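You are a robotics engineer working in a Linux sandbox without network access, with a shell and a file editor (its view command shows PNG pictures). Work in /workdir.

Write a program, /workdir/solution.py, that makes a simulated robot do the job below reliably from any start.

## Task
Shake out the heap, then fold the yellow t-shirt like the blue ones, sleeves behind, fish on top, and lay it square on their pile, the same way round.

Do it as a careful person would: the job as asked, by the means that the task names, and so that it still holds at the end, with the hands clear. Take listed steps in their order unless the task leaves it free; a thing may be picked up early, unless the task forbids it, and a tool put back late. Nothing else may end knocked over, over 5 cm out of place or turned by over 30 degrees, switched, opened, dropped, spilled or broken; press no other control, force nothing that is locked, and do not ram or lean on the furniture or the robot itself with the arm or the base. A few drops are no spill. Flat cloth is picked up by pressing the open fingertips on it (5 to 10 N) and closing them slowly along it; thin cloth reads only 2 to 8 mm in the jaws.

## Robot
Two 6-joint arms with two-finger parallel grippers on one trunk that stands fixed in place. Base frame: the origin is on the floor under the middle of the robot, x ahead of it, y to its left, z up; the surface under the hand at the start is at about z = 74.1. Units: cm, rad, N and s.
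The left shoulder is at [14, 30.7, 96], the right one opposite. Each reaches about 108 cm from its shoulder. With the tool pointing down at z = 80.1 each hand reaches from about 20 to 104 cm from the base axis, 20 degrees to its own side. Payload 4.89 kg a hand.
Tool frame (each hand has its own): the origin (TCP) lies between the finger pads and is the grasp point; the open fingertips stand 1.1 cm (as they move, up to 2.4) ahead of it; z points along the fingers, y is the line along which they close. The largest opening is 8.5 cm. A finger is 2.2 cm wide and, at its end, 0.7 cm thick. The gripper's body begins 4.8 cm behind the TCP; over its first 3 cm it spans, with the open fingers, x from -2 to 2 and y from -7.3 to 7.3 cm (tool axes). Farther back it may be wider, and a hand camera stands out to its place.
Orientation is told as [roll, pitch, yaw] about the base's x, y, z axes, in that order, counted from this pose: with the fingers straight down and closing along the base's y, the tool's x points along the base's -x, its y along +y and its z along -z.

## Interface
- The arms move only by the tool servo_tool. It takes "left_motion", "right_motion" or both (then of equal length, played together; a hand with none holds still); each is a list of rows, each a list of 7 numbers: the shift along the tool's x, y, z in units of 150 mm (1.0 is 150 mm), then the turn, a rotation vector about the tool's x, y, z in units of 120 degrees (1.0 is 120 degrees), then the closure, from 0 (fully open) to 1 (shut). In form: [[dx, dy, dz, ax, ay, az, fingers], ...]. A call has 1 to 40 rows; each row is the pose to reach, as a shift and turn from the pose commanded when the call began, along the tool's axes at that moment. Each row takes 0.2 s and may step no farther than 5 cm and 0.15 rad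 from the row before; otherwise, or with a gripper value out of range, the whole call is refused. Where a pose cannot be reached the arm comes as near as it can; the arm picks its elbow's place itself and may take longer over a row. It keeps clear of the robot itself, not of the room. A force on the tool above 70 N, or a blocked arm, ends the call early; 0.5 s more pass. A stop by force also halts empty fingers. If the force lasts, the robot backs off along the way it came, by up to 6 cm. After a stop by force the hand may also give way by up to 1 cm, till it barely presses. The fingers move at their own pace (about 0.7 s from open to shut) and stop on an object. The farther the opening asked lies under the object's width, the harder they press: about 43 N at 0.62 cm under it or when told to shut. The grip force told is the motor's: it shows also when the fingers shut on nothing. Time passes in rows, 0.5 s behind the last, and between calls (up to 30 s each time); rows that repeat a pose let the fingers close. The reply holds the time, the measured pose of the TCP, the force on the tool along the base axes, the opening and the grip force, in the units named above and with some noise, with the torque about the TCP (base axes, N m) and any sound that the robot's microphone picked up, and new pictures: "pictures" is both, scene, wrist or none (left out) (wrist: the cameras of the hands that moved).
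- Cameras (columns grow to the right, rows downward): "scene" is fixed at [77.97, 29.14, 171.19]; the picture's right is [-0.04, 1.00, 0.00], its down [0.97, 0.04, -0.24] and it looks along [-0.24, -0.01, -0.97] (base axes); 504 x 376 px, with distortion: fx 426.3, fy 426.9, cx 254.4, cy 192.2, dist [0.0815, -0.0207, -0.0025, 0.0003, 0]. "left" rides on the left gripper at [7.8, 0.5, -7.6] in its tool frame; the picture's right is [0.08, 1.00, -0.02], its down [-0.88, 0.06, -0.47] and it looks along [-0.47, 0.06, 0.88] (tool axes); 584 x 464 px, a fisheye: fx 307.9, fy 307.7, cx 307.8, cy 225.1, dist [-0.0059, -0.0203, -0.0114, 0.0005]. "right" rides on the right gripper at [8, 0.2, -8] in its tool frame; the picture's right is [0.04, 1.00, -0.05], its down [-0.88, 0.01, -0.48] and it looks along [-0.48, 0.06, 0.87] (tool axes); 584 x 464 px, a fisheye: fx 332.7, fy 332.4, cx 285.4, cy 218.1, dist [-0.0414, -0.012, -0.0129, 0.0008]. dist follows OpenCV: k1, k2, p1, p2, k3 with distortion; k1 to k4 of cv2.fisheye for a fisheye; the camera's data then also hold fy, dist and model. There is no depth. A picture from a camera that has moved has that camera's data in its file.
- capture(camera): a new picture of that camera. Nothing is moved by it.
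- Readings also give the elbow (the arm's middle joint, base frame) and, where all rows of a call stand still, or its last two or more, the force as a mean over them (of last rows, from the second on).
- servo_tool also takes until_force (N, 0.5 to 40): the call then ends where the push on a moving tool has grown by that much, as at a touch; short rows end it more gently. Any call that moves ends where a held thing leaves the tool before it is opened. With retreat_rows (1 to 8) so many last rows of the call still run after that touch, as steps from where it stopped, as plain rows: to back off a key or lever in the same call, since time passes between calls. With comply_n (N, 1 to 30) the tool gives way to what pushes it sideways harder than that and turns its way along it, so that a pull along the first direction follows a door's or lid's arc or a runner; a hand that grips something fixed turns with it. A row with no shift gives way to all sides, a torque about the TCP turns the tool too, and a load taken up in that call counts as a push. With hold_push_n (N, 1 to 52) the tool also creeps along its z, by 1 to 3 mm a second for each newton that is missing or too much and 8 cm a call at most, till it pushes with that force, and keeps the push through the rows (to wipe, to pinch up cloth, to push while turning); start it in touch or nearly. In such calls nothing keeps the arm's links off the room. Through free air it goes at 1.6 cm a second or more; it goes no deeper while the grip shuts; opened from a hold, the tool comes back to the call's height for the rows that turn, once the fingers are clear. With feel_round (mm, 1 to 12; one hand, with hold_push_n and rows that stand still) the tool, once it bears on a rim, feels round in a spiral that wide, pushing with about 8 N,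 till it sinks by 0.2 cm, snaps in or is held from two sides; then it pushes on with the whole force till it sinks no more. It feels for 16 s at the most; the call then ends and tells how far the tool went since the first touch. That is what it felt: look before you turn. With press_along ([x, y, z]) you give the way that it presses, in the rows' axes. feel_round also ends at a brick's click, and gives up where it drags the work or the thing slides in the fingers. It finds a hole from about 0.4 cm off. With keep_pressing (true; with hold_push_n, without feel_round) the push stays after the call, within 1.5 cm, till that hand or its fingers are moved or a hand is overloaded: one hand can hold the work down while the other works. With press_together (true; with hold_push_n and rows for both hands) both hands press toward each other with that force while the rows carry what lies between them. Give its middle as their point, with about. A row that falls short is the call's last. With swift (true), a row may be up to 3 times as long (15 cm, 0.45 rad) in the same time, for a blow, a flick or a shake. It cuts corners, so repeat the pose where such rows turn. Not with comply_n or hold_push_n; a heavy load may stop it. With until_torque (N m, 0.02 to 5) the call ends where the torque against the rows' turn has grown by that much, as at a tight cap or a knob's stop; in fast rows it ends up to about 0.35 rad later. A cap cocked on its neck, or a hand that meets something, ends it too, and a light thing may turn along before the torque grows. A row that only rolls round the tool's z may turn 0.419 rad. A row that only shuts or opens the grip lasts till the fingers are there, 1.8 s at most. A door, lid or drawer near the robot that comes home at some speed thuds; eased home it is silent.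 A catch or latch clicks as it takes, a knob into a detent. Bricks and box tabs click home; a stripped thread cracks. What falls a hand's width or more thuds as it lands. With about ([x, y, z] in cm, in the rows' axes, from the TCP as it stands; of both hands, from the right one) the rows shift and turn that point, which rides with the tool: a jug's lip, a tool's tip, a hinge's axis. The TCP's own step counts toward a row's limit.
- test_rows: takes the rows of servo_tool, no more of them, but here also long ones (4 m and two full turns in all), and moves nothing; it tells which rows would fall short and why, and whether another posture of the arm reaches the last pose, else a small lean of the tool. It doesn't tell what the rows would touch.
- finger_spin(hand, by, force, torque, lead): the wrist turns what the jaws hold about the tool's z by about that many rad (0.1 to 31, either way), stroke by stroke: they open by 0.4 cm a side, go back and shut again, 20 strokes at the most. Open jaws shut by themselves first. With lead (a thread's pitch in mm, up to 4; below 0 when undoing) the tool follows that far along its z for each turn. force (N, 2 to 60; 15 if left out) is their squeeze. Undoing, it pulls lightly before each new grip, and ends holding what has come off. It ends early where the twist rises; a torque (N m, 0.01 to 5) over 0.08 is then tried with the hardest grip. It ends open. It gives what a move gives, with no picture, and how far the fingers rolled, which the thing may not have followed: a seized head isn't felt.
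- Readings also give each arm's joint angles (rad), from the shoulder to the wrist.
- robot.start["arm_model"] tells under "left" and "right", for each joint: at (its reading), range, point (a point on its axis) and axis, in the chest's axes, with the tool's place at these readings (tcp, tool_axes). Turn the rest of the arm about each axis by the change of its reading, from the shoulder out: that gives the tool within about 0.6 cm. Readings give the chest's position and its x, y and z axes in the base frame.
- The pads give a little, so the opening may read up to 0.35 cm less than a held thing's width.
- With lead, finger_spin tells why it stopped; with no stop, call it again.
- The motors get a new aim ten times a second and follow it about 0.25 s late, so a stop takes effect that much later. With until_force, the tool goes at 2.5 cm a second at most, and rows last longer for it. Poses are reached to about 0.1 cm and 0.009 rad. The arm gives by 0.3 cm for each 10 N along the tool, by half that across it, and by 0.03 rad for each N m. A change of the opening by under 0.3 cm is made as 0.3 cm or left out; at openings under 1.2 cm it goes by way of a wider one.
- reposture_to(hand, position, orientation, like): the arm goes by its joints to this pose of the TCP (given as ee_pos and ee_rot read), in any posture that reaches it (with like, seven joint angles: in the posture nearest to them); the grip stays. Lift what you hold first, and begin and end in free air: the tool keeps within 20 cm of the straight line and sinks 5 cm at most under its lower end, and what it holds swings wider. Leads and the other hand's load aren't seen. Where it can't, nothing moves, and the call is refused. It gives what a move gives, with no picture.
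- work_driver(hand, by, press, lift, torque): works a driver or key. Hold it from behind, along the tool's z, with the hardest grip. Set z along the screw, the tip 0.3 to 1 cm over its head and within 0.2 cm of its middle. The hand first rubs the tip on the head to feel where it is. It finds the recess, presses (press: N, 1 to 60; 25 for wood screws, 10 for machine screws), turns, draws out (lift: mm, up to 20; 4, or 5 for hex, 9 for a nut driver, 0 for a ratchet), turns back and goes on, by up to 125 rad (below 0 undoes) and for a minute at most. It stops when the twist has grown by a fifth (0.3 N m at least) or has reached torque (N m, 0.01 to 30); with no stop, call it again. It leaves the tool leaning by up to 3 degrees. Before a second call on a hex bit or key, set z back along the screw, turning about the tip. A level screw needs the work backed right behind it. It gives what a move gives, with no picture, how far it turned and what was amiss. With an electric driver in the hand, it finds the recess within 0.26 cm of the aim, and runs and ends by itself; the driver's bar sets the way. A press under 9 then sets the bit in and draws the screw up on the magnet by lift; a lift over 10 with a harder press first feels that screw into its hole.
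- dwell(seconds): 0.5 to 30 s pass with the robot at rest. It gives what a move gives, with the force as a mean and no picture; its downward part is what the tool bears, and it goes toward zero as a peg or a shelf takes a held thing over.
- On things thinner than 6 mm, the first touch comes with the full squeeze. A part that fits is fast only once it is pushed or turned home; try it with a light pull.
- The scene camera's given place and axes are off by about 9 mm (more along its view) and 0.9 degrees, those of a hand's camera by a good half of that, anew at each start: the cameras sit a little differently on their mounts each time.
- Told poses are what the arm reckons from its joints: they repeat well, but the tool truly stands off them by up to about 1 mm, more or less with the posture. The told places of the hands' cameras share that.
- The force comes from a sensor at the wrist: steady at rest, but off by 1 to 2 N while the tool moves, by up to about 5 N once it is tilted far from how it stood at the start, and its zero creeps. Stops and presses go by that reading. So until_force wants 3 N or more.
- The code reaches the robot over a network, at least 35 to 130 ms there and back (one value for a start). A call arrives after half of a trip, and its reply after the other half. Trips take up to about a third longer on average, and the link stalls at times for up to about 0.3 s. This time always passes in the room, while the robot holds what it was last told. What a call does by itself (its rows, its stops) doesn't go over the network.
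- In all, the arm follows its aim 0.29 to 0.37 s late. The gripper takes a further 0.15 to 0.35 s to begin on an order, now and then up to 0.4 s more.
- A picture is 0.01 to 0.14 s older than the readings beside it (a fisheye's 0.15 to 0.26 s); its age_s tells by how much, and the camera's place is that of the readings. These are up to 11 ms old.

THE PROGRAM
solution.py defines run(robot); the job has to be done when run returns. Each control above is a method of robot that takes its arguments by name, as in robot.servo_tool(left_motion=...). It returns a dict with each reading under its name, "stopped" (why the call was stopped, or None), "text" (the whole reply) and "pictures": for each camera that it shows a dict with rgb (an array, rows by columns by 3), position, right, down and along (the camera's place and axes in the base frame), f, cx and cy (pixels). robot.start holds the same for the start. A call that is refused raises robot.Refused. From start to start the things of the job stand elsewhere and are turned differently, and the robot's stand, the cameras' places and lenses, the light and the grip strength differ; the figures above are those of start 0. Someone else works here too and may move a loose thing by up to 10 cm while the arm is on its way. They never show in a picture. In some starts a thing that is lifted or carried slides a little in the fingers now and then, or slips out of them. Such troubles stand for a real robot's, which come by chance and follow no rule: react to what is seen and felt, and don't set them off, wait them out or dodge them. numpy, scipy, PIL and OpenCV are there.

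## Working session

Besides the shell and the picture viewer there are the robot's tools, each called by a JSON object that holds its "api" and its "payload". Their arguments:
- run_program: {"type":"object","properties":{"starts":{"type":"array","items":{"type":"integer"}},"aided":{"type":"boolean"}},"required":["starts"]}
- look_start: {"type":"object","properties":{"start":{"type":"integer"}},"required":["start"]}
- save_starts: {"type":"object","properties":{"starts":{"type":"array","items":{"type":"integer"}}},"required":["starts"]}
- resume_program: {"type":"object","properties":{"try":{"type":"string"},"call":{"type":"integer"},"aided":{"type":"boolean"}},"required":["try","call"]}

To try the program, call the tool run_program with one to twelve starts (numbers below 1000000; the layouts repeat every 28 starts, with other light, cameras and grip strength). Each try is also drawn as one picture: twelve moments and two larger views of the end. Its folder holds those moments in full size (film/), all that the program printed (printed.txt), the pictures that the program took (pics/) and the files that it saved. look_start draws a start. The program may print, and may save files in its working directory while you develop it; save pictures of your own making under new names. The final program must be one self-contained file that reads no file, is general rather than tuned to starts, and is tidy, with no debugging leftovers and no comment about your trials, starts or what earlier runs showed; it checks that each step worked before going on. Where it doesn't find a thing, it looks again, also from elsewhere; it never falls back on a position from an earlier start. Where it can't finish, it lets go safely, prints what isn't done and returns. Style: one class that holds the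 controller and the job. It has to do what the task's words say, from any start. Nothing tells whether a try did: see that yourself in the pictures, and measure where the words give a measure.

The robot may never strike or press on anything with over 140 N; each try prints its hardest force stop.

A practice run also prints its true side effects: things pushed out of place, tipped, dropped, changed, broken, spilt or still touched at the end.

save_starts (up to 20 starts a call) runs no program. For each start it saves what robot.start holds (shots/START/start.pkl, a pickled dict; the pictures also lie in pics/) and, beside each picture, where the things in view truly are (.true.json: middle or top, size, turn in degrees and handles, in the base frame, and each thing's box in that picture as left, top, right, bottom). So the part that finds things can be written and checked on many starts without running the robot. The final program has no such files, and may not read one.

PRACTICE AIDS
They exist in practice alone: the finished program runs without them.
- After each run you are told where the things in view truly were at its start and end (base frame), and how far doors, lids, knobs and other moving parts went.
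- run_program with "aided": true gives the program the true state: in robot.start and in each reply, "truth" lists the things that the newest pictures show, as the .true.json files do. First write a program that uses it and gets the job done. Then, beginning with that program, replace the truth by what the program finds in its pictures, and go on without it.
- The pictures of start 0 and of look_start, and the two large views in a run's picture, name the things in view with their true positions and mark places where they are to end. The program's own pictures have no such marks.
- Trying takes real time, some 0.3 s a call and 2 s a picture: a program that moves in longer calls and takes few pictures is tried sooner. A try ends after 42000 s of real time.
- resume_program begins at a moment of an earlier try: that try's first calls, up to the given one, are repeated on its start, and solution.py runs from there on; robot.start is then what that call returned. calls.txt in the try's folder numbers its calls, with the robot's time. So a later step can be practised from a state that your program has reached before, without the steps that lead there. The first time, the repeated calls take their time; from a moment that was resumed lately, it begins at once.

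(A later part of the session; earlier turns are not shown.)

```bash
cd /workdir && cat src/a_core.py src/b_survey.py
```

```text
"""Shakes out the yellow t-shirt, folds it like the blue ones and lays it on their pile.

Lengths are in cm and angles in rad, in the base frame. A hand's pose is the vector
[x, y, z, yaw, lean_x, lean_y, closure]: the fingers point down, turned by yaw, and are then tipped
toward the lean vector by its length.
"""
import cv2
import numpy as np
from scipy import ndimage, optimize
from scipy.spatial import cKDTree
from scipy.spatial.transform import Rotation

LEFT, RIGHT = HANDS = ("left", "right")
SIDE = {LEFT: 1, RIGHT: -1}
UP = np.array([0.0, 0.0, 1.0])
FINGERS_DOWN = np.diag([-1.0, 1.0, -1.0])
FULL_GAP = 8.5
WRIST_TURN = 2.95  # how far a hand can turn either way from the plane of its arm
LOOKING_SWERVES = {LEFT: (-1.7, -1.25, -0.8), RIGHT: (0.5, 0.0, -0.5)}  # sides from which to see a hanging shirt
CELL = 0.2  # side of a cell of the maps of the table
LOFT = 0.75  # how far a folded shirt's highest part stands over its print
SPLAY = 0.35  # how far two hands that work side by side lean away from each other

# One half of a t-shirt's outline, from the nape to the hem: across from its middle, and up from its hem.
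# It is that of a shirt that folds to FOLDED_LENGTH, and is scaled to what is seen.
NAPE, COLLAR, SHOULDER, SLEEVE_TIP, CUFF, ARMPIT, HEM_CORNER, HEM = HALF_SHIRT = np.array(
    [[0.0, 41.3], [5.4, 42.5], [13.8, 39.0], [23.8, 32.0], [19.1, 24.8], [15.5, 25.4], [15.7, 0.0], [0.0, 0.0]])
FOLDED_LENGTH = 22.2
OPEN_AREA = 1400.0


def unit(vector):
    return np.asarray(vector, float) / (np.linalg.norm(vector) + 1e-12)


def heading(angle):
    return np.array([np.cos(angle), np.sin(angle)])


def bearing(vector):
    return float(np.arctan2(vector[1], vector[0]))


def left_of(vector):
    return np.array([-vector[1], vector[0]])


def wrapped(angle, period=2 * np.pi):
    return (angle + period / 2) % period - period / 2


def distance(a, b):
    return float(np.linalg.norm(np.subtract(a, b)))


def resampled(line, step):
    run = np.concatenate([[0], np.cumsum(np.linalg.norm(np.diff(line, axis=0), axis=1))])
    return np.stack([np.interp(np.arange(0, run[-1], step), run, column) for column in np.transpose(line)], 1)


def both_sides(half):
    return np.vstack([half[:0:-1] * [-1, 1], half])


def placed(frame, points):
    """Where points of the shirt lie, given its frame [x and y of the hem's middle, bearing of the collar, scale]."""
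    up = heading(frame[2])
    return frame[:2] + frame[3] * np.asarray(points) @ [-left_of(up), up]


def unplaced(frame, spots):
    up = heading(frame[2])
    return (spots - frame[:2]) @ np.transpose([-left_of(up), up]) / frame[3]


class ShirtFolder:
    def __init__(self, robot):
        self.robot = robot
        self.reading = robot.start
        self.closure = {hand: 0.0 for hand in HANDS}
        chest = np.array(robot.start["chest position"], float)
        self.base = {hand: chest + robot.start["arm_model"][hand]["point"][0] for hand in HANDS}
        self.table = chest[2] - 22.0  # a working height to look at, until the top has been touched
        self.white = {}
        self.mount_error = np.zeros(6)
        self.origin = self.ahead = self.side = None
        self.pile = None
        self.obstacles = np.zeros((0, 2))

    # ---------------------------------------------------------------- moving

    @staticmethod
    def axes(pose):
        tipped = Rotation.from_rotvec(pose[..., [5, 4, 3]] * [1, -1, 0]) * Rotation.from_rotvec(UP * pose[..., 3:4])
        return tipped.as_matrix() @ FINGERS_DOWN

    @staticmethod
    def fingertips(gap):
        """How far the fingertips stand ahead of the TCP at this opening."""
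        link = 5.715
        return 2.4 - link * (1 - np.sqrt(1 - (gap / (2 * link) - 0.103) ** 2))

    def pose(self, hand):
        axes = Rotation.from_euler("xyz", self.reading[hand + "_ee_rot"]).as_matrix() @ FINGERS_DOWN
        lean = unit(axes[:2, 2]) * np.arccos(np.clip(-axes[2, 2], -1, 1))
        upright = Rotation.from_rotvec([-lean[1], lean[0], 0.0]).as_matrix() @ axes
        place = np.array(self.reading[hand + "_ee_pos"])
        pan = self.posture(hand, place, lean[None])[0][0]
        return np.array([*place, pan + wrapped(bearing(-upright[:, 0]) - pan), *lean, self.closure[hand]])

    def over(self, spot, height, yaw=0.0, lean=(0.0, 0.0), closure=0.0):
        """The pose at this height over a spot of the table."""
        return np.array([spot[0], spot[1], self.table + height, yaw, lean[0], lean[1], closure])

    def tips_over(self, spot, height, yaw, lean=(0.0, 0.0), gap=0.0):
        """The pose that has the middle of the fingertips at this height over a spot of the table."""
        pose = self.over(spot, height, yaw, lean, 1 - gap / FULL_GAP)
        pose[:3] -= self.fingertips(gap) * self.axes(pose)[:, 2]
        return pose

    @staticmethod
    def moved(pose, by=(0.0, 0.0), rise=0.0, closure=None):
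        pose = pose + [by[0], by[1], rise, 0, 0, 0, 0]
        if closure is not None:
            pose[6] = closure
        return pose

    def gap(self, hand):
        return self.reading[hand + "_finger_gap"]

    def holds(self, hand):
        return self.closure[hand] == 1 and self.gap(hand) > 0.05

    def outward(self, hand, spot):
        return unit(np.asarray(spot)[:2] - self.base[hand][:2])

    def posture(self, hand, place, leans):
        """With the TCP at this place, for each of the leans: the arm's bearing, and how much farther it could stretch."""
        tilt = np.linalg.norm(leans, axis=1, keepdims=True) + 1e-9
        fingers = np.hstack([leans * np.sin(tilt) / tilt, -np.cos(tilt)])
        wrist = place - 24.2 * fingers - self.base[hand]
        offset = 13.4 if hand == LEFT else -13.4
        radius = np.maximum(np.hypot(wrist[:, 0], wrist[:, 1]), 14.0)
        pan = np.arctan2(wrist[:, 1], wrist[:, 0]) + np.arcsin(offset / radius)
        normal = np.stack([-np.sin(pan), np.cos(pan), 0 * pan], 1)
        link = np.cross(fingers, normal)
        link *= 10.0 / np.linalg.norm(link, axis=1, keepdims=True)
        return pan, 80.8 - np.linalg.norm(wrist - link + offset * normal, axis=1)

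    def within_reach(self, hand, pose, most=1.0):
        """The pose leaned outward and turned back just enough to be reached, and the reach that is then to spare."""
        leans = pose[4:6] + np.arange(0, most + 0.004, 0.008)[:, None] * (1.3 * self.outward(hand, pose) - pose[4:6])
        pans, spare = self.posture(hand, pose[:3], leans)
        best = int(np.argmax(np.minimum(spare, 0)))
        yaw = np.clip(pose[3], pans[best] - WRIST_TURN, pans[best] + WRIST_TURN)
        return np.array([*pose[:3], yaw, *leans[best], pose[6]]), spare[best]

    def path(self, ways, pace, turn):
        """Rows of poses through the waypoints, in step for all hands that move."""
        rows = {hand: [] for hand in ways}
        last = {hand: self.pose(hand) for hand in ways}
        shares = np.linspace(0, 1, 25)
        count = len(next(iter(ways.values())))
        for leg, step in enumerate(np.broadcast_to(pace, count)):
            lines, cost = {}, np.full(len(shares) - 1, 1e-6)
            for hand in ways:
                goal = ways[hand][leg]
                lines[hand] = np.array([self.within_reach(hand, last[hand] + share * (goal - last[hand]))[0]
                                        for share in shares])
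                change = np.diff(lines[hand], axis=0)
                turns = Rotation.from_matrix(self.axes(lines[hand]))
                turning = (turns[:-1].inv() * turns[1:]).magnitude()
                cost = np.max([cost, np.linalg.norm(change[:, :3], axis=1) / step, turning / turn], axis=0)
                last[hand] = goal
            total = np.concatenate([[0], np.cumsum(cost)])
            marks = np.linspace(0, total[-1], int(np.ceil(total[-1])) + 1)[1:]
            for hand, line in lines.items():
                rows[hand] += list(np.stack([np.interp(marks, total, column) for column in line.T], 1))
        return rows

    def move(self, ways, pace=4.6, swift=False, **options):
        """Takes the hands through their waypoints; tells whether they got to the end."""
        ways = {hand: np.atleast_2d(way) for hand, way in ways.items()}
        rows = self.path(ways, pace, 0.4 if swift else 0.135)
        for first in range(0, len(next(iter(rows.values()))), 40):
            motions = {}
            for hand, poses in rows.items():
                start = self.pose(hand)
                into_tool = self.axes(start).T
                motions[hand + "_motion"] = [
                    [*(into_tool @ (pose[:3] - start[:3]) / 15).tolist(),
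                     *(Rotation.from_matrix(into_tool @ self.axes(pose)).as_rotvec(degrees=True) / 120).tolist(),
                     float(np.clip(round(pose[6], 4), 0, 1))]
                    for pose in poses[first:first + 40]]
                self.closure[hand] = motions[hand + "_motion"][-1][6]
            self.reading = self.robot.servo_tool(**motions, **options, **({"swift": True} if swift else {}))
            if self.reading["stopped"] or any(distance(self.pose(hand)[:3], poses[first:first + 40][-1][:3]) > 1.5
                                              for hand, poses in rows.items()):
                return False
        return True

    def set_jaws(self, hand, closure):
        self.closure[hand] = closure
        self.reading = self.robot.servo_tool(**{hand + "_motion": [[0.0] * 6 + [closure]]})

    # ---------------------------------------------------------------- seeing

    def picture(self, hand):
        """A picture of a hand's camera, with the tool's axes at that moment."""
        reply = self.robot.capture(camera=hand)
        return dict(reply["pictures"][hand], hand=hand, tool=self.axes(self.pose(hand)))

    def project(self, picture, points, mount_error=None):
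        """Column and row at which a hand's fisheye shows the points, and whether it shows them."""
        if mount_error is None:
            mount_error = self.mount_error * (picture["hand"] == LEFT)
        twist = Rotation.from_rotvec(picture["tool"] @ mount_error[3:]).as_matrix()
        camera = twist @ np.stack([picture["right"], picture["down"], picture["along"]], 1)
        local = (points - picture["position"] - picture["tool"] @ mount_error[:3]) @ camera
        radius = np.hypot(local[..., 0], local[..., 1]) + 1e-9
        angle = np.arctan2(radius, local[..., 2])
        scale = angle * np.polyval([*picture["dist"][::-1], 1.0], angle * angle) / radius
        column = picture["cx"] + picture["f"] * scale * local[..., 0]
        row = picture["cy"] + picture["fy"] * scale * local[..., 1]
        rows, columns = picture["rgb"].shape[:2]
        return column, row, (angle < 1.0) & (column >= 0) & (column <= columns - 1) & (row >= 0) & (row <= rows - 1)

    def tints(self, picture):
        """Per pixel: red over green, green over blue and brightness, as logarithms against the table's colour."""
        levels = np.log((cv2.GaussianBlur(picture["rgb"].astype(np.float32), (0, 0), 0.7)
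                         / self.white[picture["hand"]] + 0.03).astype(np.float32))
        return np.dstack([levels[..., 0] - levels[..., 1], levels[..., 1] - levels[..., 2], levels[..., 1]])

    @staticmethod
    def is_yellow(tints):
        return (tints[..., 1] > 0.36) & (tints[..., 1] > 1.5 * tints[..., 0]) & (tints[..., 0] > -0.1)

    @staticmethod
    def is_red(tints):
        return (tints[..., 0] > 0.4) & (tints[..., 0] - tints[..., 1] > 0.3)

    @staticmethod
    def is_blue(tints):
        return tints[..., 0] + tints[..., 1] < -0.24

    @staticmethod
    def largest(mask):
        labels, count = ndimage.label(mask)
        return labels == 1 + np.argmax(np.bincount(labels.ravel())[1:]) if count else mask

    @staticmethod
    def outline_of(mask, spots):
        """The clockwise edge of a patch of cells."""
        contours, _ = cv2.findContours(mask.astype(np.uint8), cv2.RETR_EXTERNAL, cv2.CHAIN_APPROX_NONE)
        cells = max(contours, key=len)[:, 0]
        outline = resampled(ndimage.gaussian_filter1d(spots[cells[:, 1], cells[:, 0]], 1.5, axis=0, mode="wrap"), 0.4)
        return outline[::-1] if cv2.contourArea(outline.astype(np.float32), True) > 0 else outline

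    def top_view(self, picture, middle, half, height, cell=CELL):
        """The picture's tints on a level plane: the cells' places, their tints, and which cells are in view."""
        steps = np.arange(-half, half, cell)
        spots = np.stack(np.meshgrid(middle[0] + steps, middle[1] + steps, indexing="ij"), -1)
        column, row, seen = self.project(picture, np.dstack([spots, np.full(spots.shape[:2], self.table + height)]))
        tints = cv2.remap(self.tints(picture), column.astype(np.float32), row.astype(np.float32), cv2.INTER_LINEAR)
        return spots, tints * seen[..., None], seen

    def spot(self, depth, offset):
        """The spot that lies so deep behind the table's near edge and so far left of the right arm's foot."""
        return self.origin + depth * self.ahead + offset * self.side

    def depth(self, spots):
        return (spots - self.origin) @ self.ahead

    def offset(self, spots):
        return (spots - self.origin) @ self.side

    def viewpoint(self, hand, spot, height, yaw=0.0):
        """A pose from which the hand's camera sees the spot from above, clear of the fingers."""
        pose = self.over(spot + 3 * heading(yaw), height, yaw, -0.2 * heading(yaw))
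        while self.within_reach(hand, pose, most=0.1)[1] < 0:
            pose = self.moved(pose, -self.outward(hand, pose), -0.3)
        return pose

    def rest_pose(self):
        """Where the right hand waits, out of the left one's way."""
        return self.over(self.base[RIGHT][:2] + [42.0, -8.0], 32.0, 0.4)

    def look_from(self, hand, pose, **others):
        ways = {name: [goal] * 3 for name, goal in {hand: pose, **others}.items()}
        self.move(ways)
        return self.picture(hand)

    # ---------------------------------------------------------------- the table and the pile

    def survey(self):
        """Finds the table's colour, near edge and height, and the pile."""
        spots = {LEFT: self.base[LEFT][:2] + [54.0, 0.0], RIGHT: self.base[RIGHT][:2] + [52.0, 38.0]}
        self.move({hand: [self.viewpoint(hand, spots[hand], 42.0)] * 3 for hand in HANDS})
        pictures = {hand: self.picture(hand) for hand in HANDS}
        for hand in HANDS:
            self.white[hand] = self.table_colour(pictures[hand], spots[hand] + [8.0, 8.0])
        self.find_edge(pictures.values())
        self.move({RIGHT: self.rest_pose()})
        self.table = self.touch(self.bare_spot(pictures[LEFT]), 5.5)
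        self.find_edge(pictures.values())
        for picture in (pictures[RIGHT], pictures[LEFT], None):
            self.pile = self.pile_in(picture or self.picture(RIGHT), self.spot(30.0, 45.0), 45.0, 4.0)
            if self.pile:
                break
        else:
            raise RuntimeError("the pile of blue t-shirts was not found")
        self.locate_pile()
        self.pile["height"] = self.touch(self.pile["centre"], 8.5) - self.table + LOFT / 2
        self.note("touch", self.pile["height"])
        self.calibrate()
        self.locate_pile()
        self.find_obstacles()

    def table_colour(self, picture, middle):
        steps = np.arange(-18.0, 18.0)
        points = np.stack(np.meshgrid(middle[0] + steps, middle[1] + steps, [self.table]), -1).reshape(-1, 3)
        column, row, seen = self.project(picture, points)
        colours = picture["rgb"][row[seen].astype(int), column[seen].astype(int)].astype(float)
        palest = colours.min(1)
        pale = colours[palest >= np.percentile(palest, 60)]
        unclipped = pale[pale.max(1) < 252]
        return np.median(unclipped if len(unclipped) > 40 else pale, axis=0)

    def find_edge(self, pictures):
        """The table's near edge is the line with the clearest step from dark floor to pale top."""
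        slants = np.radians(np.arange(-30, 30.1, 0.5))
        depths = np.arange(20.0, 66.0, 0.25)
        score = 0
        for picture in pictures:
            paleness = np.log(cv2.GaussianBlur(picture["rgb"].min(2).astype(np.float32), (0, 0), 1) + 10)
            y = picture["position"][1] + np.arange(-30.0, 30.0)
            x = depths[None, :, None] - np.tan(slants)[:, None, None] * (y - 25.0)
            column, row, seen = self.project(picture, np.stack(np.broadcast_arrays(x, y, self.table), -1))
            level = ndimage.map_coordinates(paleness, [row, column], order=1)
            score = score + (np.clip(level[:, 4:] - level[:, :-4], -0.4, 0.4) * (seen[:, 4:] & seen[:, :-4])).sum(2)
        slant, depth = np.unravel_index(np.argmax(score), score.shape)
        self.ahead = heading(slants[slant])
        self.side = left_of(self.ahead)
        on_edge = np.array([depths[depth + 2], 25.0])
        self.origin = on_edge + self.side * ((self.base[RIGHT][:2] - on_edge) @ self.side)

    def bare_spot(self, picture):
        spots, tints, seen = self.top_view(picture, self.spot(20.0, self.offset(self.base[LEFT][:2])), 32.0, 0.0, 0.5)
        bare = seen & (np.abs(tints[..., :2]).max(2) < 0.2) & (tints[..., 2] > -0.7) & (self.depth(spots) > 0)
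        room = ndimage.distance_transform_edt(np.pad(ndimage.binary_closing(bare), 1))[1:-1, 1:-1]
        return spots[np.unravel_index(np.argmax(room), room.shape)]

    def touch(self, spot, height):
        """Lowers the left fingertips from this height until they touch, and tells at which z they did."""
        low = self.within_reach(LEFT, self.over(spot, height, closure=0.5))[0]
        self.move({LEFT: [self.moved(low, rise=14.0), low]})
        self.move({LEFT: self.moved(low, rise=-5.9)}, pace=0.15, until_force=5)
        if not self.reading["stopped"]:
            raise RuntimeError("the height of the table or the pile could not be felt")
        felt = self.pose(LEFT)[2] - self.fingertips(self.gap(LEFT)) - 0.05
        self.move({LEFT: self.moved(self.pose(LEFT), rise=20.0)})
        return felt

    def pile_in(self, picture, middle, half, height):
        """The top blue shirt as the picture shows it, or None."""
        spots, tints, _ = self.top_view(picture, middle, half, height - LOFT - 0.7)
        blue = ndimage.binary_opening(self.is_blue(tints) & (tints[..., 2] > -1.3), iterations=2)
        shirt = ndimage.binary_fill_holes(self.largest(blue & (self.depth(spots) > -3)))
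        fish = self.largest(self.is_red(tints) & shirt)
        if shirt.sum() * CELL ** 2 < 200 or fish.sum() * CELL ** 2 < 10:
            return None
        centre, _, angle = cv2.minAreaRect(spots[shirt].astype(np.float32))
        along = max((heading(np.radians(angle + quarter)) for quarter in (0, 90)),
                    key=lambda direction: np.ptp(spots[shirt] @ direction))
        redness = np.clip(tints[..., 0], 0, 0.5) * ndimage.binary_dilation(fish, iterations=4)
        return dict(centre=np.array(centre), along=along * np.sign(along @ self.ahead), height=height,
                    length=np.ptp(spots[shirt] @ along), width=np.ptp(spots[shirt] @ left_of(along)),
                    fish=np.tensordot(redness, spots, 2) / redness.sum(), print=fish.sum(),
                    outline=self.outline_of(shirt, spots))

    def calibrate(self):
        """Sights the pile's fish from several sides, to learn how the left camera really sits."""
        face = self.pile["height"] - LOFT
        for _ in range(3):
            sightings = []
            for yaw, height in ((0.0, 36.0), (-1.6, 30.0), (-1.6, 17.0), (0.0, 17.0), (1.6, 17.0), (1.6, 30.0)):
                picture = self.look_from(LEFT, self.viewpoint(LEFT, self.pile["fish"], height, yaw))
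                spots, tints, _ = self.top_view(picture, self.pile["fish"], 18.0, face, 0.1)
                fish = ndimage.binary_dilation(self.largest(self.is_red(tints)), iterations=8)
                rim = ndimage.binary_dilation(fish, iterations=8) & ~fish
                if fish.sum() > 1500 and self.is_blue(tints)[rim].mean() > 0.85:
                    redness = np.clip(tints[..., 0], 0, 0.5) * fish
                    self.pile["fish"] = np.tensordot(redness, spots, 2) / redness.sum()
                    place = np.array([*self.pile["fish"], self.table + face])
                    sightings.append((picture, np.array(self.project(picture, place)[:2])))
            if len(sightings) < 3:
                continue

            def misfit(guess):
                errors = [np.array(self.project(picture, np.append(guess[:2], place[2]), guess[2:])[:2]) - pixel
                          for picture, pixel in sightings]
                return np.concatenate([*errors, 0.4 * guess[2:] / [0.4, 0.4, 0.8, 0.006, 0.006, 0.006]])

            fit = optimize.least_squares(misfit, [*place[:2], *np.zeros(6)], x_scale=[1] * 5 + [0.02] * 3)
            self.note("calib", len(sightings), fit.x.round(3).tolist(), np.abs(fit.fun).max())
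            if np.abs(fit.fun).max() < 3.0:
                self.mount_error = fit.x[2:]
                return

    def locate_pile(self):
        for height, yaw in ((36.0, 0.0), (44.0, -0.6), (44.0, 0.6)):
            picture = self.look_from(LEFT, self.viewpoint(LEFT, self.pile["fish"], height, yaw), right=self.rest_pose())
            pile = self.pile_in(picture, self.pile["fish"], 32.0, self.pile["height"])
            if pile:
                self.pile = pile
                self.note("pile", self.pile)
                return
        raise RuntimeError("the pile of blue t-shirts was not found")

    def find_obstacles(self):
        """Notes the edges of what else stands at the back of the table."""
        middle = self.spot(48.0, self.pile_border() + 12.0)
        picture = self.look_from(LEFT, self.viewpoint(LEFT, middle, 44.0, bearing(self.ahead)))
        spots, tints, seen = self.top_view(picture, middle, 30.0, 0.0, 0.5)
        shirts = ndimage.binary_dilation(self.is_yellow(tints) | self.is_blue(tints) | ~seen, iterations=9)
        edges = ndimage.gaussian_gradient_magnitude(tints[..., 2], 1.0) > 0.055
        self.obstacles = spots[edges & ~shirts & (np.abs(self.depth(spots) - 50.0) < 15.0)]

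    def on_pile(self, spots):
        """Spots as seen from the pile's middle: to its left, and toward its collar."""
        return (spots - self.pile["centre"]) @ np.transpose([left_of(self.pile["along"]), self.pile["along"]])

    def off_pile(self, spots):
        """How far the spots lie outside the pile."""
        beyond = np.abs(self.on_pile(spots)) - [self.pile["width"] / 2, self.pile["length"] / 2]
        return np.linalg.norm(np.maximum(beyond, 0), axis=-1)

    def ground(self, spot, margin=0.0):
        """The height of what lies under a spot: the pile's or none."""
        return self.pile["height"] * (self.off_pile(np.asarray(spot)[:2]) <= margin)

    def pile_border(self):
        """The offset at which the free part of the table begins."""
        pile = self.pile
        return self.offset(pile["centre"]) + 0.5 * (
            pile["length"] * abs(pile["along"] @ self.side) + pile["width"] * abs(pile["along"] @ self.ahead))
```

```bash
cd /workdir && cat src/c_pinch.py src/d_air.py
```

```text
    # ---------------------------------------------------------------- the shirt's outline

    def cloth_in(self, picture, middle, height=0.6):
        """The yellow shirt as the picture shows it on the table, or None."""
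        spots, tints, seen = self.top_view(picture, middle, 48.0, height)
        on_table = self.depth(spots) > -0.5
        overhanging = (self.depth(spots) > -8) & (tints[..., 1] > 0.55) & (tints[..., 1] > 2.2 * tints[..., 0])
        yellow = ndimage.binary_opening(self.is_yellow(tints) & (on_table | overhanging))
        red = ndimage.binary_opening(self.is_red(tints) & on_table)
        between = (ndimage.binary_dilation(yellow, iterations=4) & ndimage.binary_dilation(red, iterations=4)
                   & (tints[..., 0] + tints[..., 1] > 0.35))
        labels, count = ndimage.label(yellow | red | between)
        bright = np.bincount(labels[yellow & (tints[..., 2] > -1.0)], minlength=1)
        if bright.max() * CELL ** 2 < 60:
            return None
        mask = ndimage.binary_fill_holes(labels == np.argmax(bright))
        blue = self.largest(ndimage.binary_opening(self.is_blue(tints) & (tints[..., 2] > -1.3) & on_table, iterations=3))
        return dict(spots=spots[mask], outline=self.outline_of(mask, spots), area=mask.sum() * CELL ** 2,
                    centre=spots[mask].mean(0), fish=spots[red & mask],
                    blue=spots[blue & (self.off_pile(spots) < 12.0)], picture=picture)

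    def find_cloth(self, near, height=0.6):
        """Looks for the yellow shirt from above, first at this spot, until it is in the middle of the view."""
        border = self.pile_border()
        elsewhere = [self.spot(25.0, border + 25.0), self.spot(25.0, border - 5.0), self.spot(35.0, border + 55.0)]
        for _ in range(7):
            picture = self.look_from(LEFT, self.viewpoint(LEFT, near, 44.0, bearing(self.ahead)),
                                     right=self.rest_pose())
            cloth = self.cloth_in(picture, near, height)
            if cloth and distance(cloth["centre"], near) < 9:
                return cloth
            if not cloth and not elsewhere:
                break
            near = cloth["centre"] if cloth else elsewhere.pop(0)
        raise RuntimeError("the yellow t-shirt was not found on the table")

    @staticmethod
    def shows_fish(cloth):
        return len(cloth["fish"]) * CELL ** 2 > 3

    @staticmethod
    def fitted(frame, points, outline):
        """The frame near this one that brings the points of the shirt onto the outline."""
        dense = resampled(outline, 0.1)
        normals = np.gradient(ndimage.gaussian_filter1d(dense, 5, axis=0), axis=0)[:, ::-1] * [10, -10]
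        tree, scale = cKDTree(dense), frame[3]
        for spread in np.repeat([2.0, 1.0, 0.5], 4):
            spots = placed(frame, points)
            misses, nearest = tree.query(spots)
            normal, arm = normals[nearest], spots - frame[:2]
            slopes = np.column_stack([normal, (normal * left_of(arm.T).T).sum(1), (normal * arm).sum(1)])
            weight = 1 / (1 + (misses / spread) ** 2)
            errors = ((dense[nearest] - spots) * normal).sum(1)
            frame = frame + np.linalg.lstsq(np.vstack([slopes * weight[:, None], np.diag([0.1, 0.1, 1.0, 60.0])]),
                                            [*(errors * weight), 0, 0, 0, 60.0 * (scale - frame[3])], rcond=None)[0]
        return frame

    @staticmethod
    def misfit(frame, line, outline):
        """How far a stretch of the shirt's edge lies from the outline, on average."""
        return np.minimum(cKDTree(outline).query(placed(frame, resampled(line, 0.4)))[0], 3.0).mean()

    def match(self, cloth, line):
        """The frame in which this stretch of the shirt's edge best follows the outline, and its misfit."""
        outline, scale = cloth["outline"], self.pile["length"] / FOLDED_LENGTH
        points = resampled(line, 0.4 / scale)
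        windows = outline[(np.arange(len(outline))[:, None] + np.arange(len(points))) % len(outline)] @ [1, 1j]
        model = scale * (points - points.mean(0)) @ [1, 1j]
        middles = windows.mean(1)
        turns = np.exp(1j * np.angle((windows - middles[:, None]) @ model.conj()))
        hems = middles - turns * scale * (points.mean(0) @ [1, 1j])
        rough = np.abs(windows - middles[:, None] - turns[:, None] * model).mean(1)
        starts = np.flatnonzero(rough == ndimage.minimum_filter1d(rough, 9, mode="wrap"))
        frames = [self.fitted(np.array([hems[start].real, hems[start].imag, np.angle(1j * turns[start]), scale]),
                              points, outline) for start in starts[np.argsort(rough[starts])[:6]]]
        return min(((frame, self.misfit(frame, line, outline)) for frame in frames), key=lambda fit: fit[1])

    def find_top(self, cloth):
        """The frame of the shirt's top, from its shoulders and one sleeve, and its misfit."""
        line = np.array([*both_sides(HALF_SHIRT[:3]), SLEEVE_TIP, CUFF, ARMPIT, (ARMPIT + HEM_CORNER) / 2])
        return min((self.match(cloth, stretch) for stretch in (line, line[::-1] * [-1, 1])), key=lambda fit: fit[1])

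    def find_body(self, cloth):
        """The frame of the shirt lying open, from all of its edge but the sleeves, and its misfit."""
        body, top = both_sides(HALF_SHIRT[:4:-1])[::-1], both_sides(HALF_SHIRT[:3])
        frame = self.match(cloth, body)[0]
        frame = self.fitted(frame, np.vstack([resampled(body, 0.4), resampled(top, 0.4)]), cloth["outline"])
        return frame, max(self.misfit(frame, line, cloth["outline"]) for line in (body, top))

    @staticmethod
    def edge(cloth, frame, point, way):
        """How far the cloth extends this way from a point of the shirt; 0 if it is not there."""
        away = unplaced(frame, cloth["outline"]) - point
        reaches = away[np.abs(away @ left_of(way)) < 0.8] @ way
        return reaches.max() if len(reaches) else 0.0

    # ---------------------------------------------------------------- taking hold and letting go

    def is_clear(self, pose):
        """Whether the camera and the knuckles stay off the table and the pile."""
        corners = np.array([[10.0, 2.3, -6.6], [10.0, -2.3, -6.6], [0.0, 6.5, -4.0], [0.0, -6.5, -4.0], [-11.5, 0.0, -14.0]])
        return all(corner[2] > self.table + self.ground(corner, 1.5) + 0.6
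                   for corner in pose[:3] + corners @ self.axes(pose).T)

    def is_possible(self, hand, pose):
        nearest, spare = self.within_reach(hand, pose, most=0.0)
        return spare > 0.3 and nearest[3] == pose[3] and self.is_clear(pose)

    def grip_pose(self, grip, gap, rise=0.0, rub=0.0):
        """A pose of a pinch: one fingertip pins the cloth at the root, the other is this far from it."""
        scoop = 0.7 * grip["thickness"] / grip["gap"]
        height = grip["ground"] + 0.05 + 1.1 * np.sin(np.linalg.norm(grip["lean"])) + scoop * (gap / 2 + 0.7) + rise
        return self.tips_over(grip["root"] - gap / 2 * grip["sweep"] + rub * left_of(grip["sweep"]), height,
                              grip["yaw"], grip["lean"] + scoop * grip["sweep"], gap)

    def plan_grip(self, hand, root, inward, gap, swerves, yaw_near=0.0, thickness=0.3, splay=None):
        """A pinch that sweeps an edge of the cloth against the root, inward or within the swerves of that.

        It is as straight and upright as the arm's reach allows, but leans toward splay. None if there is none.
        """
        choices = [(swerve, lean) for swerve in np.arange(swerves[0], swerves[1] + 0.01, 0.1)
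                   for lean in np.arange(0.0 if splay is None else self.P["splay"], 0.76, 0.05)]
        for swerve, lean in sorted(choices, key=lambda choice: abs(choice[0]) + 3 * choice[1] ** 2):
            sweep = heading(bearing(inward) + swerve)
            if self.ground(root - gap * sweep, 1.4) > self.ground(root, 1.4):
                continue
            wanted = yaw_near + wrapped(bearing(sweep) - np.pi / 2 - yaw_near, np.pi)
            toward = left_of(sweep) * np.sign(left_of(sweep) @ (self.outward(hand, root) if splay is None else splay))
            for yaw in (wanted, wanted - np.pi * np.sign(wanted)):
                grip = dict(root=root, sweep=sweep, gap=gap, yaw=yaw, lean=lean * toward, thickness=thickness,
                            ground=self.ground(root, 1.4))
                if all(self.is_possible(hand, self.grip_pose(grip, opening)) for opening in (gap, 0.0)):
                    return grip
        return None

    def pinch(self, grips):
        """Sets the open fingertips down, closes them along the cloth and lifts a little; tells whether they hold."""
        if not all(grips.values()):
            return False
        above, ways = {}, {}
        for hand, grip in grips.items():
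            gap = grip["gap"]
            apart = 6.0 * SIDE[hand] * self.side * (len(grips) - 1)
            above[hand] = [self.moved(self.grip_pose(grip, gap, 20.0), apart), self.grip_pose(grip, gap, 8.0)]
            ways[hand] = [self.grip_pose(grip, gap, rise) for rise in (3.0, 0.8, 0.0)]
            ways[hand] += [self.grip_pose(grip, gap * share, rub=0.06 * (-1) ** count)
                           for count, share in enumerate((0.8, 0.6, 0.4, 0.2, 0.0, 0.0, 0.0))]
            ways[hand] += [self.grip_pose(grip, 0.0, rise) for rise in (0.15, 1.5)]
        return self.move(above) and self.carry(ways)

    def carry(self, ways, **options):
        """Moves hands that hold the cloth; tells whether they arrived with it."""
        return self.move(ways, **options) and all(self.holds(hand) for hand in ways)

    def let_go(self, directions, gap=3.0, stroke=2.5, sink=0.0):
        """Opens the hands and draws them off in these directions, which strokes down the edges they held."""
        ways = {}
        for hand, direction in directions.items():
            pose = self.moved(self.pose(hand), closure=1 - gap / FULL_GAP)
            dip = abs(self.axes(pose)[2, 1]) * gap / 2
            ways[hand] = [self.moved(pose, by * direction, dip + rise) for by, rise in (
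                (0.15, 0.0), (0.3, 0.0), (0.5, 0.0), (0.9, 0.0), (0.5 + stroke / 2, 0.1 - sink), (stroke, 0.6 - 1.6 * sink),
                (stroke + 1, 3.5), (stroke + 1, 12.0))]
        self.move(ways)

    def put_down(self):
        """After a mishap: opens the hands, lowering the shirt onto the table first if it hangs from one."""
        high = [hand for hand in HANDS if self.holds(hand) and self.pose(hand)[2] > self.table + 14.0][:1]
        for hand in HANDS:
            if hand not in high and (self.closure[hand] == 1 or self.pose(hand)[2] < self.table + 12.0):
                self.set_jaws(hand, 0.4)
                pose = self.pose(hand)
                self.move({hand: self.moved(pose, -4.0 * pose[4:6], max(0.0, self.table + 22.0 - pose[2]))})
        spot = self.hanging_spot() + 10.0 * self.side
        for hand in high:
            aside = {RIGHT: self.rest_pose(), LEFT: self.over(self.base[LEFT][:2] + [45.0, 30.0], 35.0)}
            self.move({other: aside[other] for other in HANDS if other != hand})
            yaw = bearing(self.outward(hand, spot))
            self.move({hand: [self.over(spot - 5.0 * self.side, 50.0, yaw, closure=1.0),
                              self.over(spot, 13.0, yaw, closure=1.0)]})
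            self.set_jaws(hand, 0.0)
            self.move({hand: self.moved(self.pose(hand), -3.0 * heading(yaw), 15.0)})
        return spot

    # ---------------------------------------------------------------- shaking out

    def hanging_spot(self):
        """A spot well over the table that both hands reach, as far from the pile as they can."""
        offset = self.pile_border() + 15.0
        while distance(self.spot(24.0, offset), self.base[RIGHT][:2]) > 87.0:
            offset -= 1.0
        return self.spot(24.0, offset)

    def side_pose(self, hand, place, swerve, back=0.0, closure=0.0):
        """The hand nearly level, pointing at the place from so far back."""
        yaw = bearing(self.outward(hand, self.hanging_spot())) + swerve
        tilt = (1.2 if hand == LEFT else 1.33) - 0.008 * back
        return np.array([*(place[:2] - back * heading(yaw)), place[2], yaw, *(tilt * heading(yaw)), closure])

    def silhouette(self, picture):
        """The hanging shirt in a picture: its mask, and its shading within the mask."""
        tints = self.tints(picture)
        mask = ndimage.binary_fill_holes(self.largest(ndimage.binary_opening(self.is_yellow(tints))))
        shading = np.clip(tints[..., 2] - np.median(tints[..., 2][mask]), -0.7, 0.7) if mask.any() else 0.0
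        return cv2.GaussianBlur(np.dstack([mask, 1.5 * shading * mask]).astype(np.float32), (0, 0), 1.5)

    def sample(self, picture, image, points):
        column, row, _ = self.project(picture, points.reshape(len(points), -1, 3))
        values = cv2.remap(image, column.astype(np.float32), row.astype(np.float32), cv2.INTER_LINEAR)
        return values.reshape(*points.shape[:-1], -1)

    def low_ends(self, picture, silhouette, top):
        """The lowest ends of the hanging shirt, put on the upright plane through top that faces the camera."""
        across = np.array([*left_of(unit((top - picture["position"])[:2])), 0.0])
        drops = np.arange(12.0, min(58.0, top[2] - self.table - 12), CELL)
        plane = top + np.arange(-20, 20, CELL)[:, None, None] * across - drops[None, :, None] * UP
        mask = self.sample(picture, silhouette, plane)[..., 0] > 0.5
        lowest = ndimage.gaussian_filter1d((mask * np.arange(len(drops))).max(1).astype(float), 2.0)
        ends = (lowest == ndimage.maximum_filter1d(lowest, 21)) & (lowest > max(lowest.max() - 1.5 / CELL, 0))
        return [plane[column, np.flatnonzero(mask[column])[-1]] for column in np.flatnonzero(ends & mask.any(1))]

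    def lowest_tip(self, pictures, top):
        """Where to take the hanging shirt's lowest end. Its range is that at which the pictures agree on it."""
        silhouettes = [self.silhouette(picture) for picture in pictures]
        camera = np.array(pictures[1]["position"])
        found = []
        for end in self.low_ends(pictures[1], silhouettes[1], top):
            ray = unit(end - camera)
            aside, above = np.meshgrid(np.arange(-3.6, 3.7, CELL), np.arange(-1.4, 4.1, CELL))
            patch = aside[..., None] * unit([*left_of(ray[:2]), 0.0]) + above[..., None] * UP
            weight = np.exp(-(aside ** 2 + (above - 1) ** 2) / 10)
            scales = 1 + np.arange(-16, 16, 0.4) / distance(end, camera)
            points = camera + scales[:, None, None, None] * (end + patch - camera)
            looks = [self.sample(picture, image, points) for picture, image in zip(pictures, silhouettes)]
            cost = sum(np.sqrt((np.square(look - looks[1]).sum(-1) * weight).sum((1, 2)) / weight.sum())
                       for look in looks)
            best = np.argmin(cost)
            held = (looks[1][best, ..., 0] > 0.5) & (above < 2.0) & (np.abs(aside) < 2.6)
            tip = points[best][held].mean(0) + UP * (1.7 - above[held].mean())
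            found.append((cost[best] + 0.1 * tip[2], tip))
        return min(found, key=lambda entry: entry[0])[1] if found else None

    def take_lowest(self, hand, holder):
        """The free hand looks at the hanging shirt from three sides and takes its lowest end."""
        swerves = list(LOOKING_SWERVES[hand])
        eye = np.array([*self.hanging_spot(), self.pose(hand)[2]])
        for attempt in range(2):
            top = self.pose(holder)[:3]
            pictures = []
            for swerve in swerves:
                if pictures or attempt:
                    self.move({hand: [self.side_pose(hand, eye, swerve, 24.0)] * 2}, pace=6.0, swift=True)
                pictures.append(self.picture(hand))
                ends = self.low_ends(pictures[-1], self.silhouette(pictures[-1]), top)
                if ends:
                    eye = eye + UP * (min(end[2] for end in ends) - pictures[-1]["position"][2])
                    eye[2] = max(eye[2], self.table + 20.0)
                if not self.holds(holder):
                    return False
            swerves.reverse()
            tip = self.lowest_tip(pictures, top)
            if tip is None or tip[2] < self.table + 17.0:
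                continue
            easiest = -0.6 if hand == LEFT else 0.0
            inward = 0.5 * np.sin(bearing(top - tip) - bearing(self.outward(hand, top)) - easiest)
            self.note("tip", hand, tip.round(1), inward)
            for swerve, deep in ((easiest + inward, 0.4), (easiest - 0.6 * np.sign(inward), 1.0)):
                way = [self.side_pose(hand, tip, swerve, back, 0.15) for back in (11.0, 1.5, -deep)]
                way += [self.moved(way[-1], rise=0.12 * (row % 2), closure=1.0) for row in range(1, 7)]
                if self.carry({hand: way}):
                    return self.holds(holder)
                self.move({hand: self.side_pose(hand, tip, swerve, 14.0)})
        return False

    def hanging_pose(self, hand, height=72.0, back=0.0):
        """The hand holding the shirt up over the hanging spot."""
        spot = self.hanging_spot()
        toward = self.outward(hand, spot)
        if hand == LEFT:
            return self.over(spot + back * self.side, height, -0.7, 0.7 * heading(bearing(toward) - 0.03 * back), 1.0)
        return self.over(spot - (2.0 + back) * toward, height - 2.0, bearing(toward), (1.05 - 0.02 * back) * toward, 1.0)

    def watching_pose(self, hand, height):
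        return self.side_pose(hand, np.array([*self.hanging_spot(), self.table + height]), LOOKING_SWERVES[hand][0], 24.0)

    def hand_over(self, giver, taker):
        """Raises the end that the taker holds, and lets the shirt hang from it alone."""
        ways = {giver: self.hanging_pose(giver, 55.0, 16.0), taker: self.hanging_pose(taker, 57.0, 5.0)}
        if not self.move(ways) or not self.holds(taker):
            return False
        opened = [self.moved(self.hanging_pose(giver, 55.0, back), closure=0.0) for back in (16.2, 16.4, 16.6, 17.0, 26.0)]
        waiting = [self.hanging_pose(taker, height, 5.0) for height in (57.2, 57.4, 57.6, 58.0, 64.0)]
        self.move({giver: opened + [self.watching_pose(giver, 29.0)] * 2, taker: waiting + [self.hanging_pose(taker)] * 2})
        return self.holds(taker)

    def hang_by_two_ends(self):
        """From a hold of the left hand, the hands in turn take the lowest end, until they hold two far corners."""
        holder, taker = LEFT, RIGHT
        self.move({LEFT: [self.moved(self.pose(LEFT), rise=22.0), self.hanging_pose(LEFT)],
                   RIGHT: [self.watching_pose(RIGHT, 35.0)] * 2})
        for turn in range(5):
            if turn and not self.hand_over(taker, holder):
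                return None
            if not self.holds(holder) or not self.take_lowest(taker, holder):
                return None
            span = distance(self.pose(LEFT)[:3], self.pose(RIGHT)[:3])
            self.note("span", span)
            if span > (2.18 - 0.04 * max(turn - 1, 0)) * self.pile["length"]:
                break
            holder, taker = taker, holder
        return span

    def shake(self):
        strokes = [(-3.0, 5.0), (0.0, -6.0), (-3.0, 5.0), (0.0, -6.0), (-3.0, 5.0), (0.0, 0.0)]
        return self.carry({hand: [self.moved(self.pose(hand), by * self.ahead, rise) for by, rise in strokes]
                           for hand in HANDS}, pace=14.0, swift=True)

    def lay_away(self, span):
        """Shakes the shirt between the hands and lays it down with its free edge toward the robot."""
        offset = self.pile_border() + 4.0 + span / 2
        stations = ((14.0, 46.0), (3.0, 37.0), (7.0, 31.5), (34.0, 6.0), (37.0, 4.0))
        ways = {hand: [self.over(self.spot(depth, offset + SIDE[hand] * span / 2), height,
                                 bearing(self.ahead) - 1.4 * SIDE[hand], closure=1.0) for depth, height in stations]
                for hand in HANDS}
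        for pose in ways[RIGHT]:
            while not self.is_clear(self.within_reach(RIGHT, pose)[0]):
                pose[2] += 0.5
        if not (self.carry({hand: ways[hand][0] for hand in HANDS}) and self.shake()
                and self.carry({hand: ways[hand][1:] for hand in HANDS})):
            return self.put_down()
        self.let_go({LEFT: unit(self.ahead + self.side), RIGHT: -self.side}, gap=5.0)
        return self.spot(24.0, offset)

    def take_heap(self, heap):
        """The left hand takes the top of the heap."""
        spot = self.find_cloth(heap["centre"], 4.0)["centre"]
        for height in (6.2, 4.2, 2.7):
            pose = self.over(spot, self.ground(spot, 4.0) + height, closure=0.35)
            self.move({LEFT: self.moved(pose, rise=12.0)})
            shutting = [self.moved(pose, rise=rise, closure=1.0) for rise in (0.15, 0.3, 0.45, 0.6, 0.75, 4.0)]
            if self.carry({LEFT: [pose, *shutting]}):
                return True
        return False

    def take_edge(self, cloth, spots):
        """The left hand takes the cloth's edge at the first of these spots that it can get at."""
        for spot in spots:
            spot = min(cloth["outline"], key=lambda point: distance(point, spot))
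            inward = unit(cloth["spots"][np.linalg.norm(cloth["spots"] - spot, axis=1) < 4.0].mean(0) - spot)
            grip = self.plan_grip(LEFT, spot + 2.5 * inward, inward, 4.0, (-0.8, 0.8))
            if grip:
                return self.pinch({LEFT: grip})
        return False

    def far_corners(self, cloth, side):
        """The points that stick out from the cloth's outline, beginning with the far one on this side."""
        radius = np.linalg.norm(cloth["outline"] - cloth["centre"], axis=1)
        peaks = cloth["outline"][radius == ndimage.maximum_filter1d(radius, 31, mode="wrap")]
        return peaks[np.argsort(-peaks @ (1.3 * self.ahead + side * self.side))]

    def shake_out(self, cloth, skip=0):
        """Lifts the shirt, shakes it between two far corners and lays it down; tells where it then lies.

        The left hand begins at the far corner on its own side, or on the other to turn the shirt onto its face.
        """
        spots = np.roll(self.far_corners(cloth, -1 if self.shows_fish(cloth) else 1), -skip, axis=0)
        flat = cloth["area"] > 450 and not self.ground(cloth["centre"], 4.0)
        if not (flat and self.take_edge(cloth, spots)):
            self.put_down()
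            if not self.take_heap(cloth):
                self.put_down()
                return cloth["centre"]
        span = self.hang_by_two_ends()
        return self.lay_away(span + 2.5) if span else self.put_down()
```

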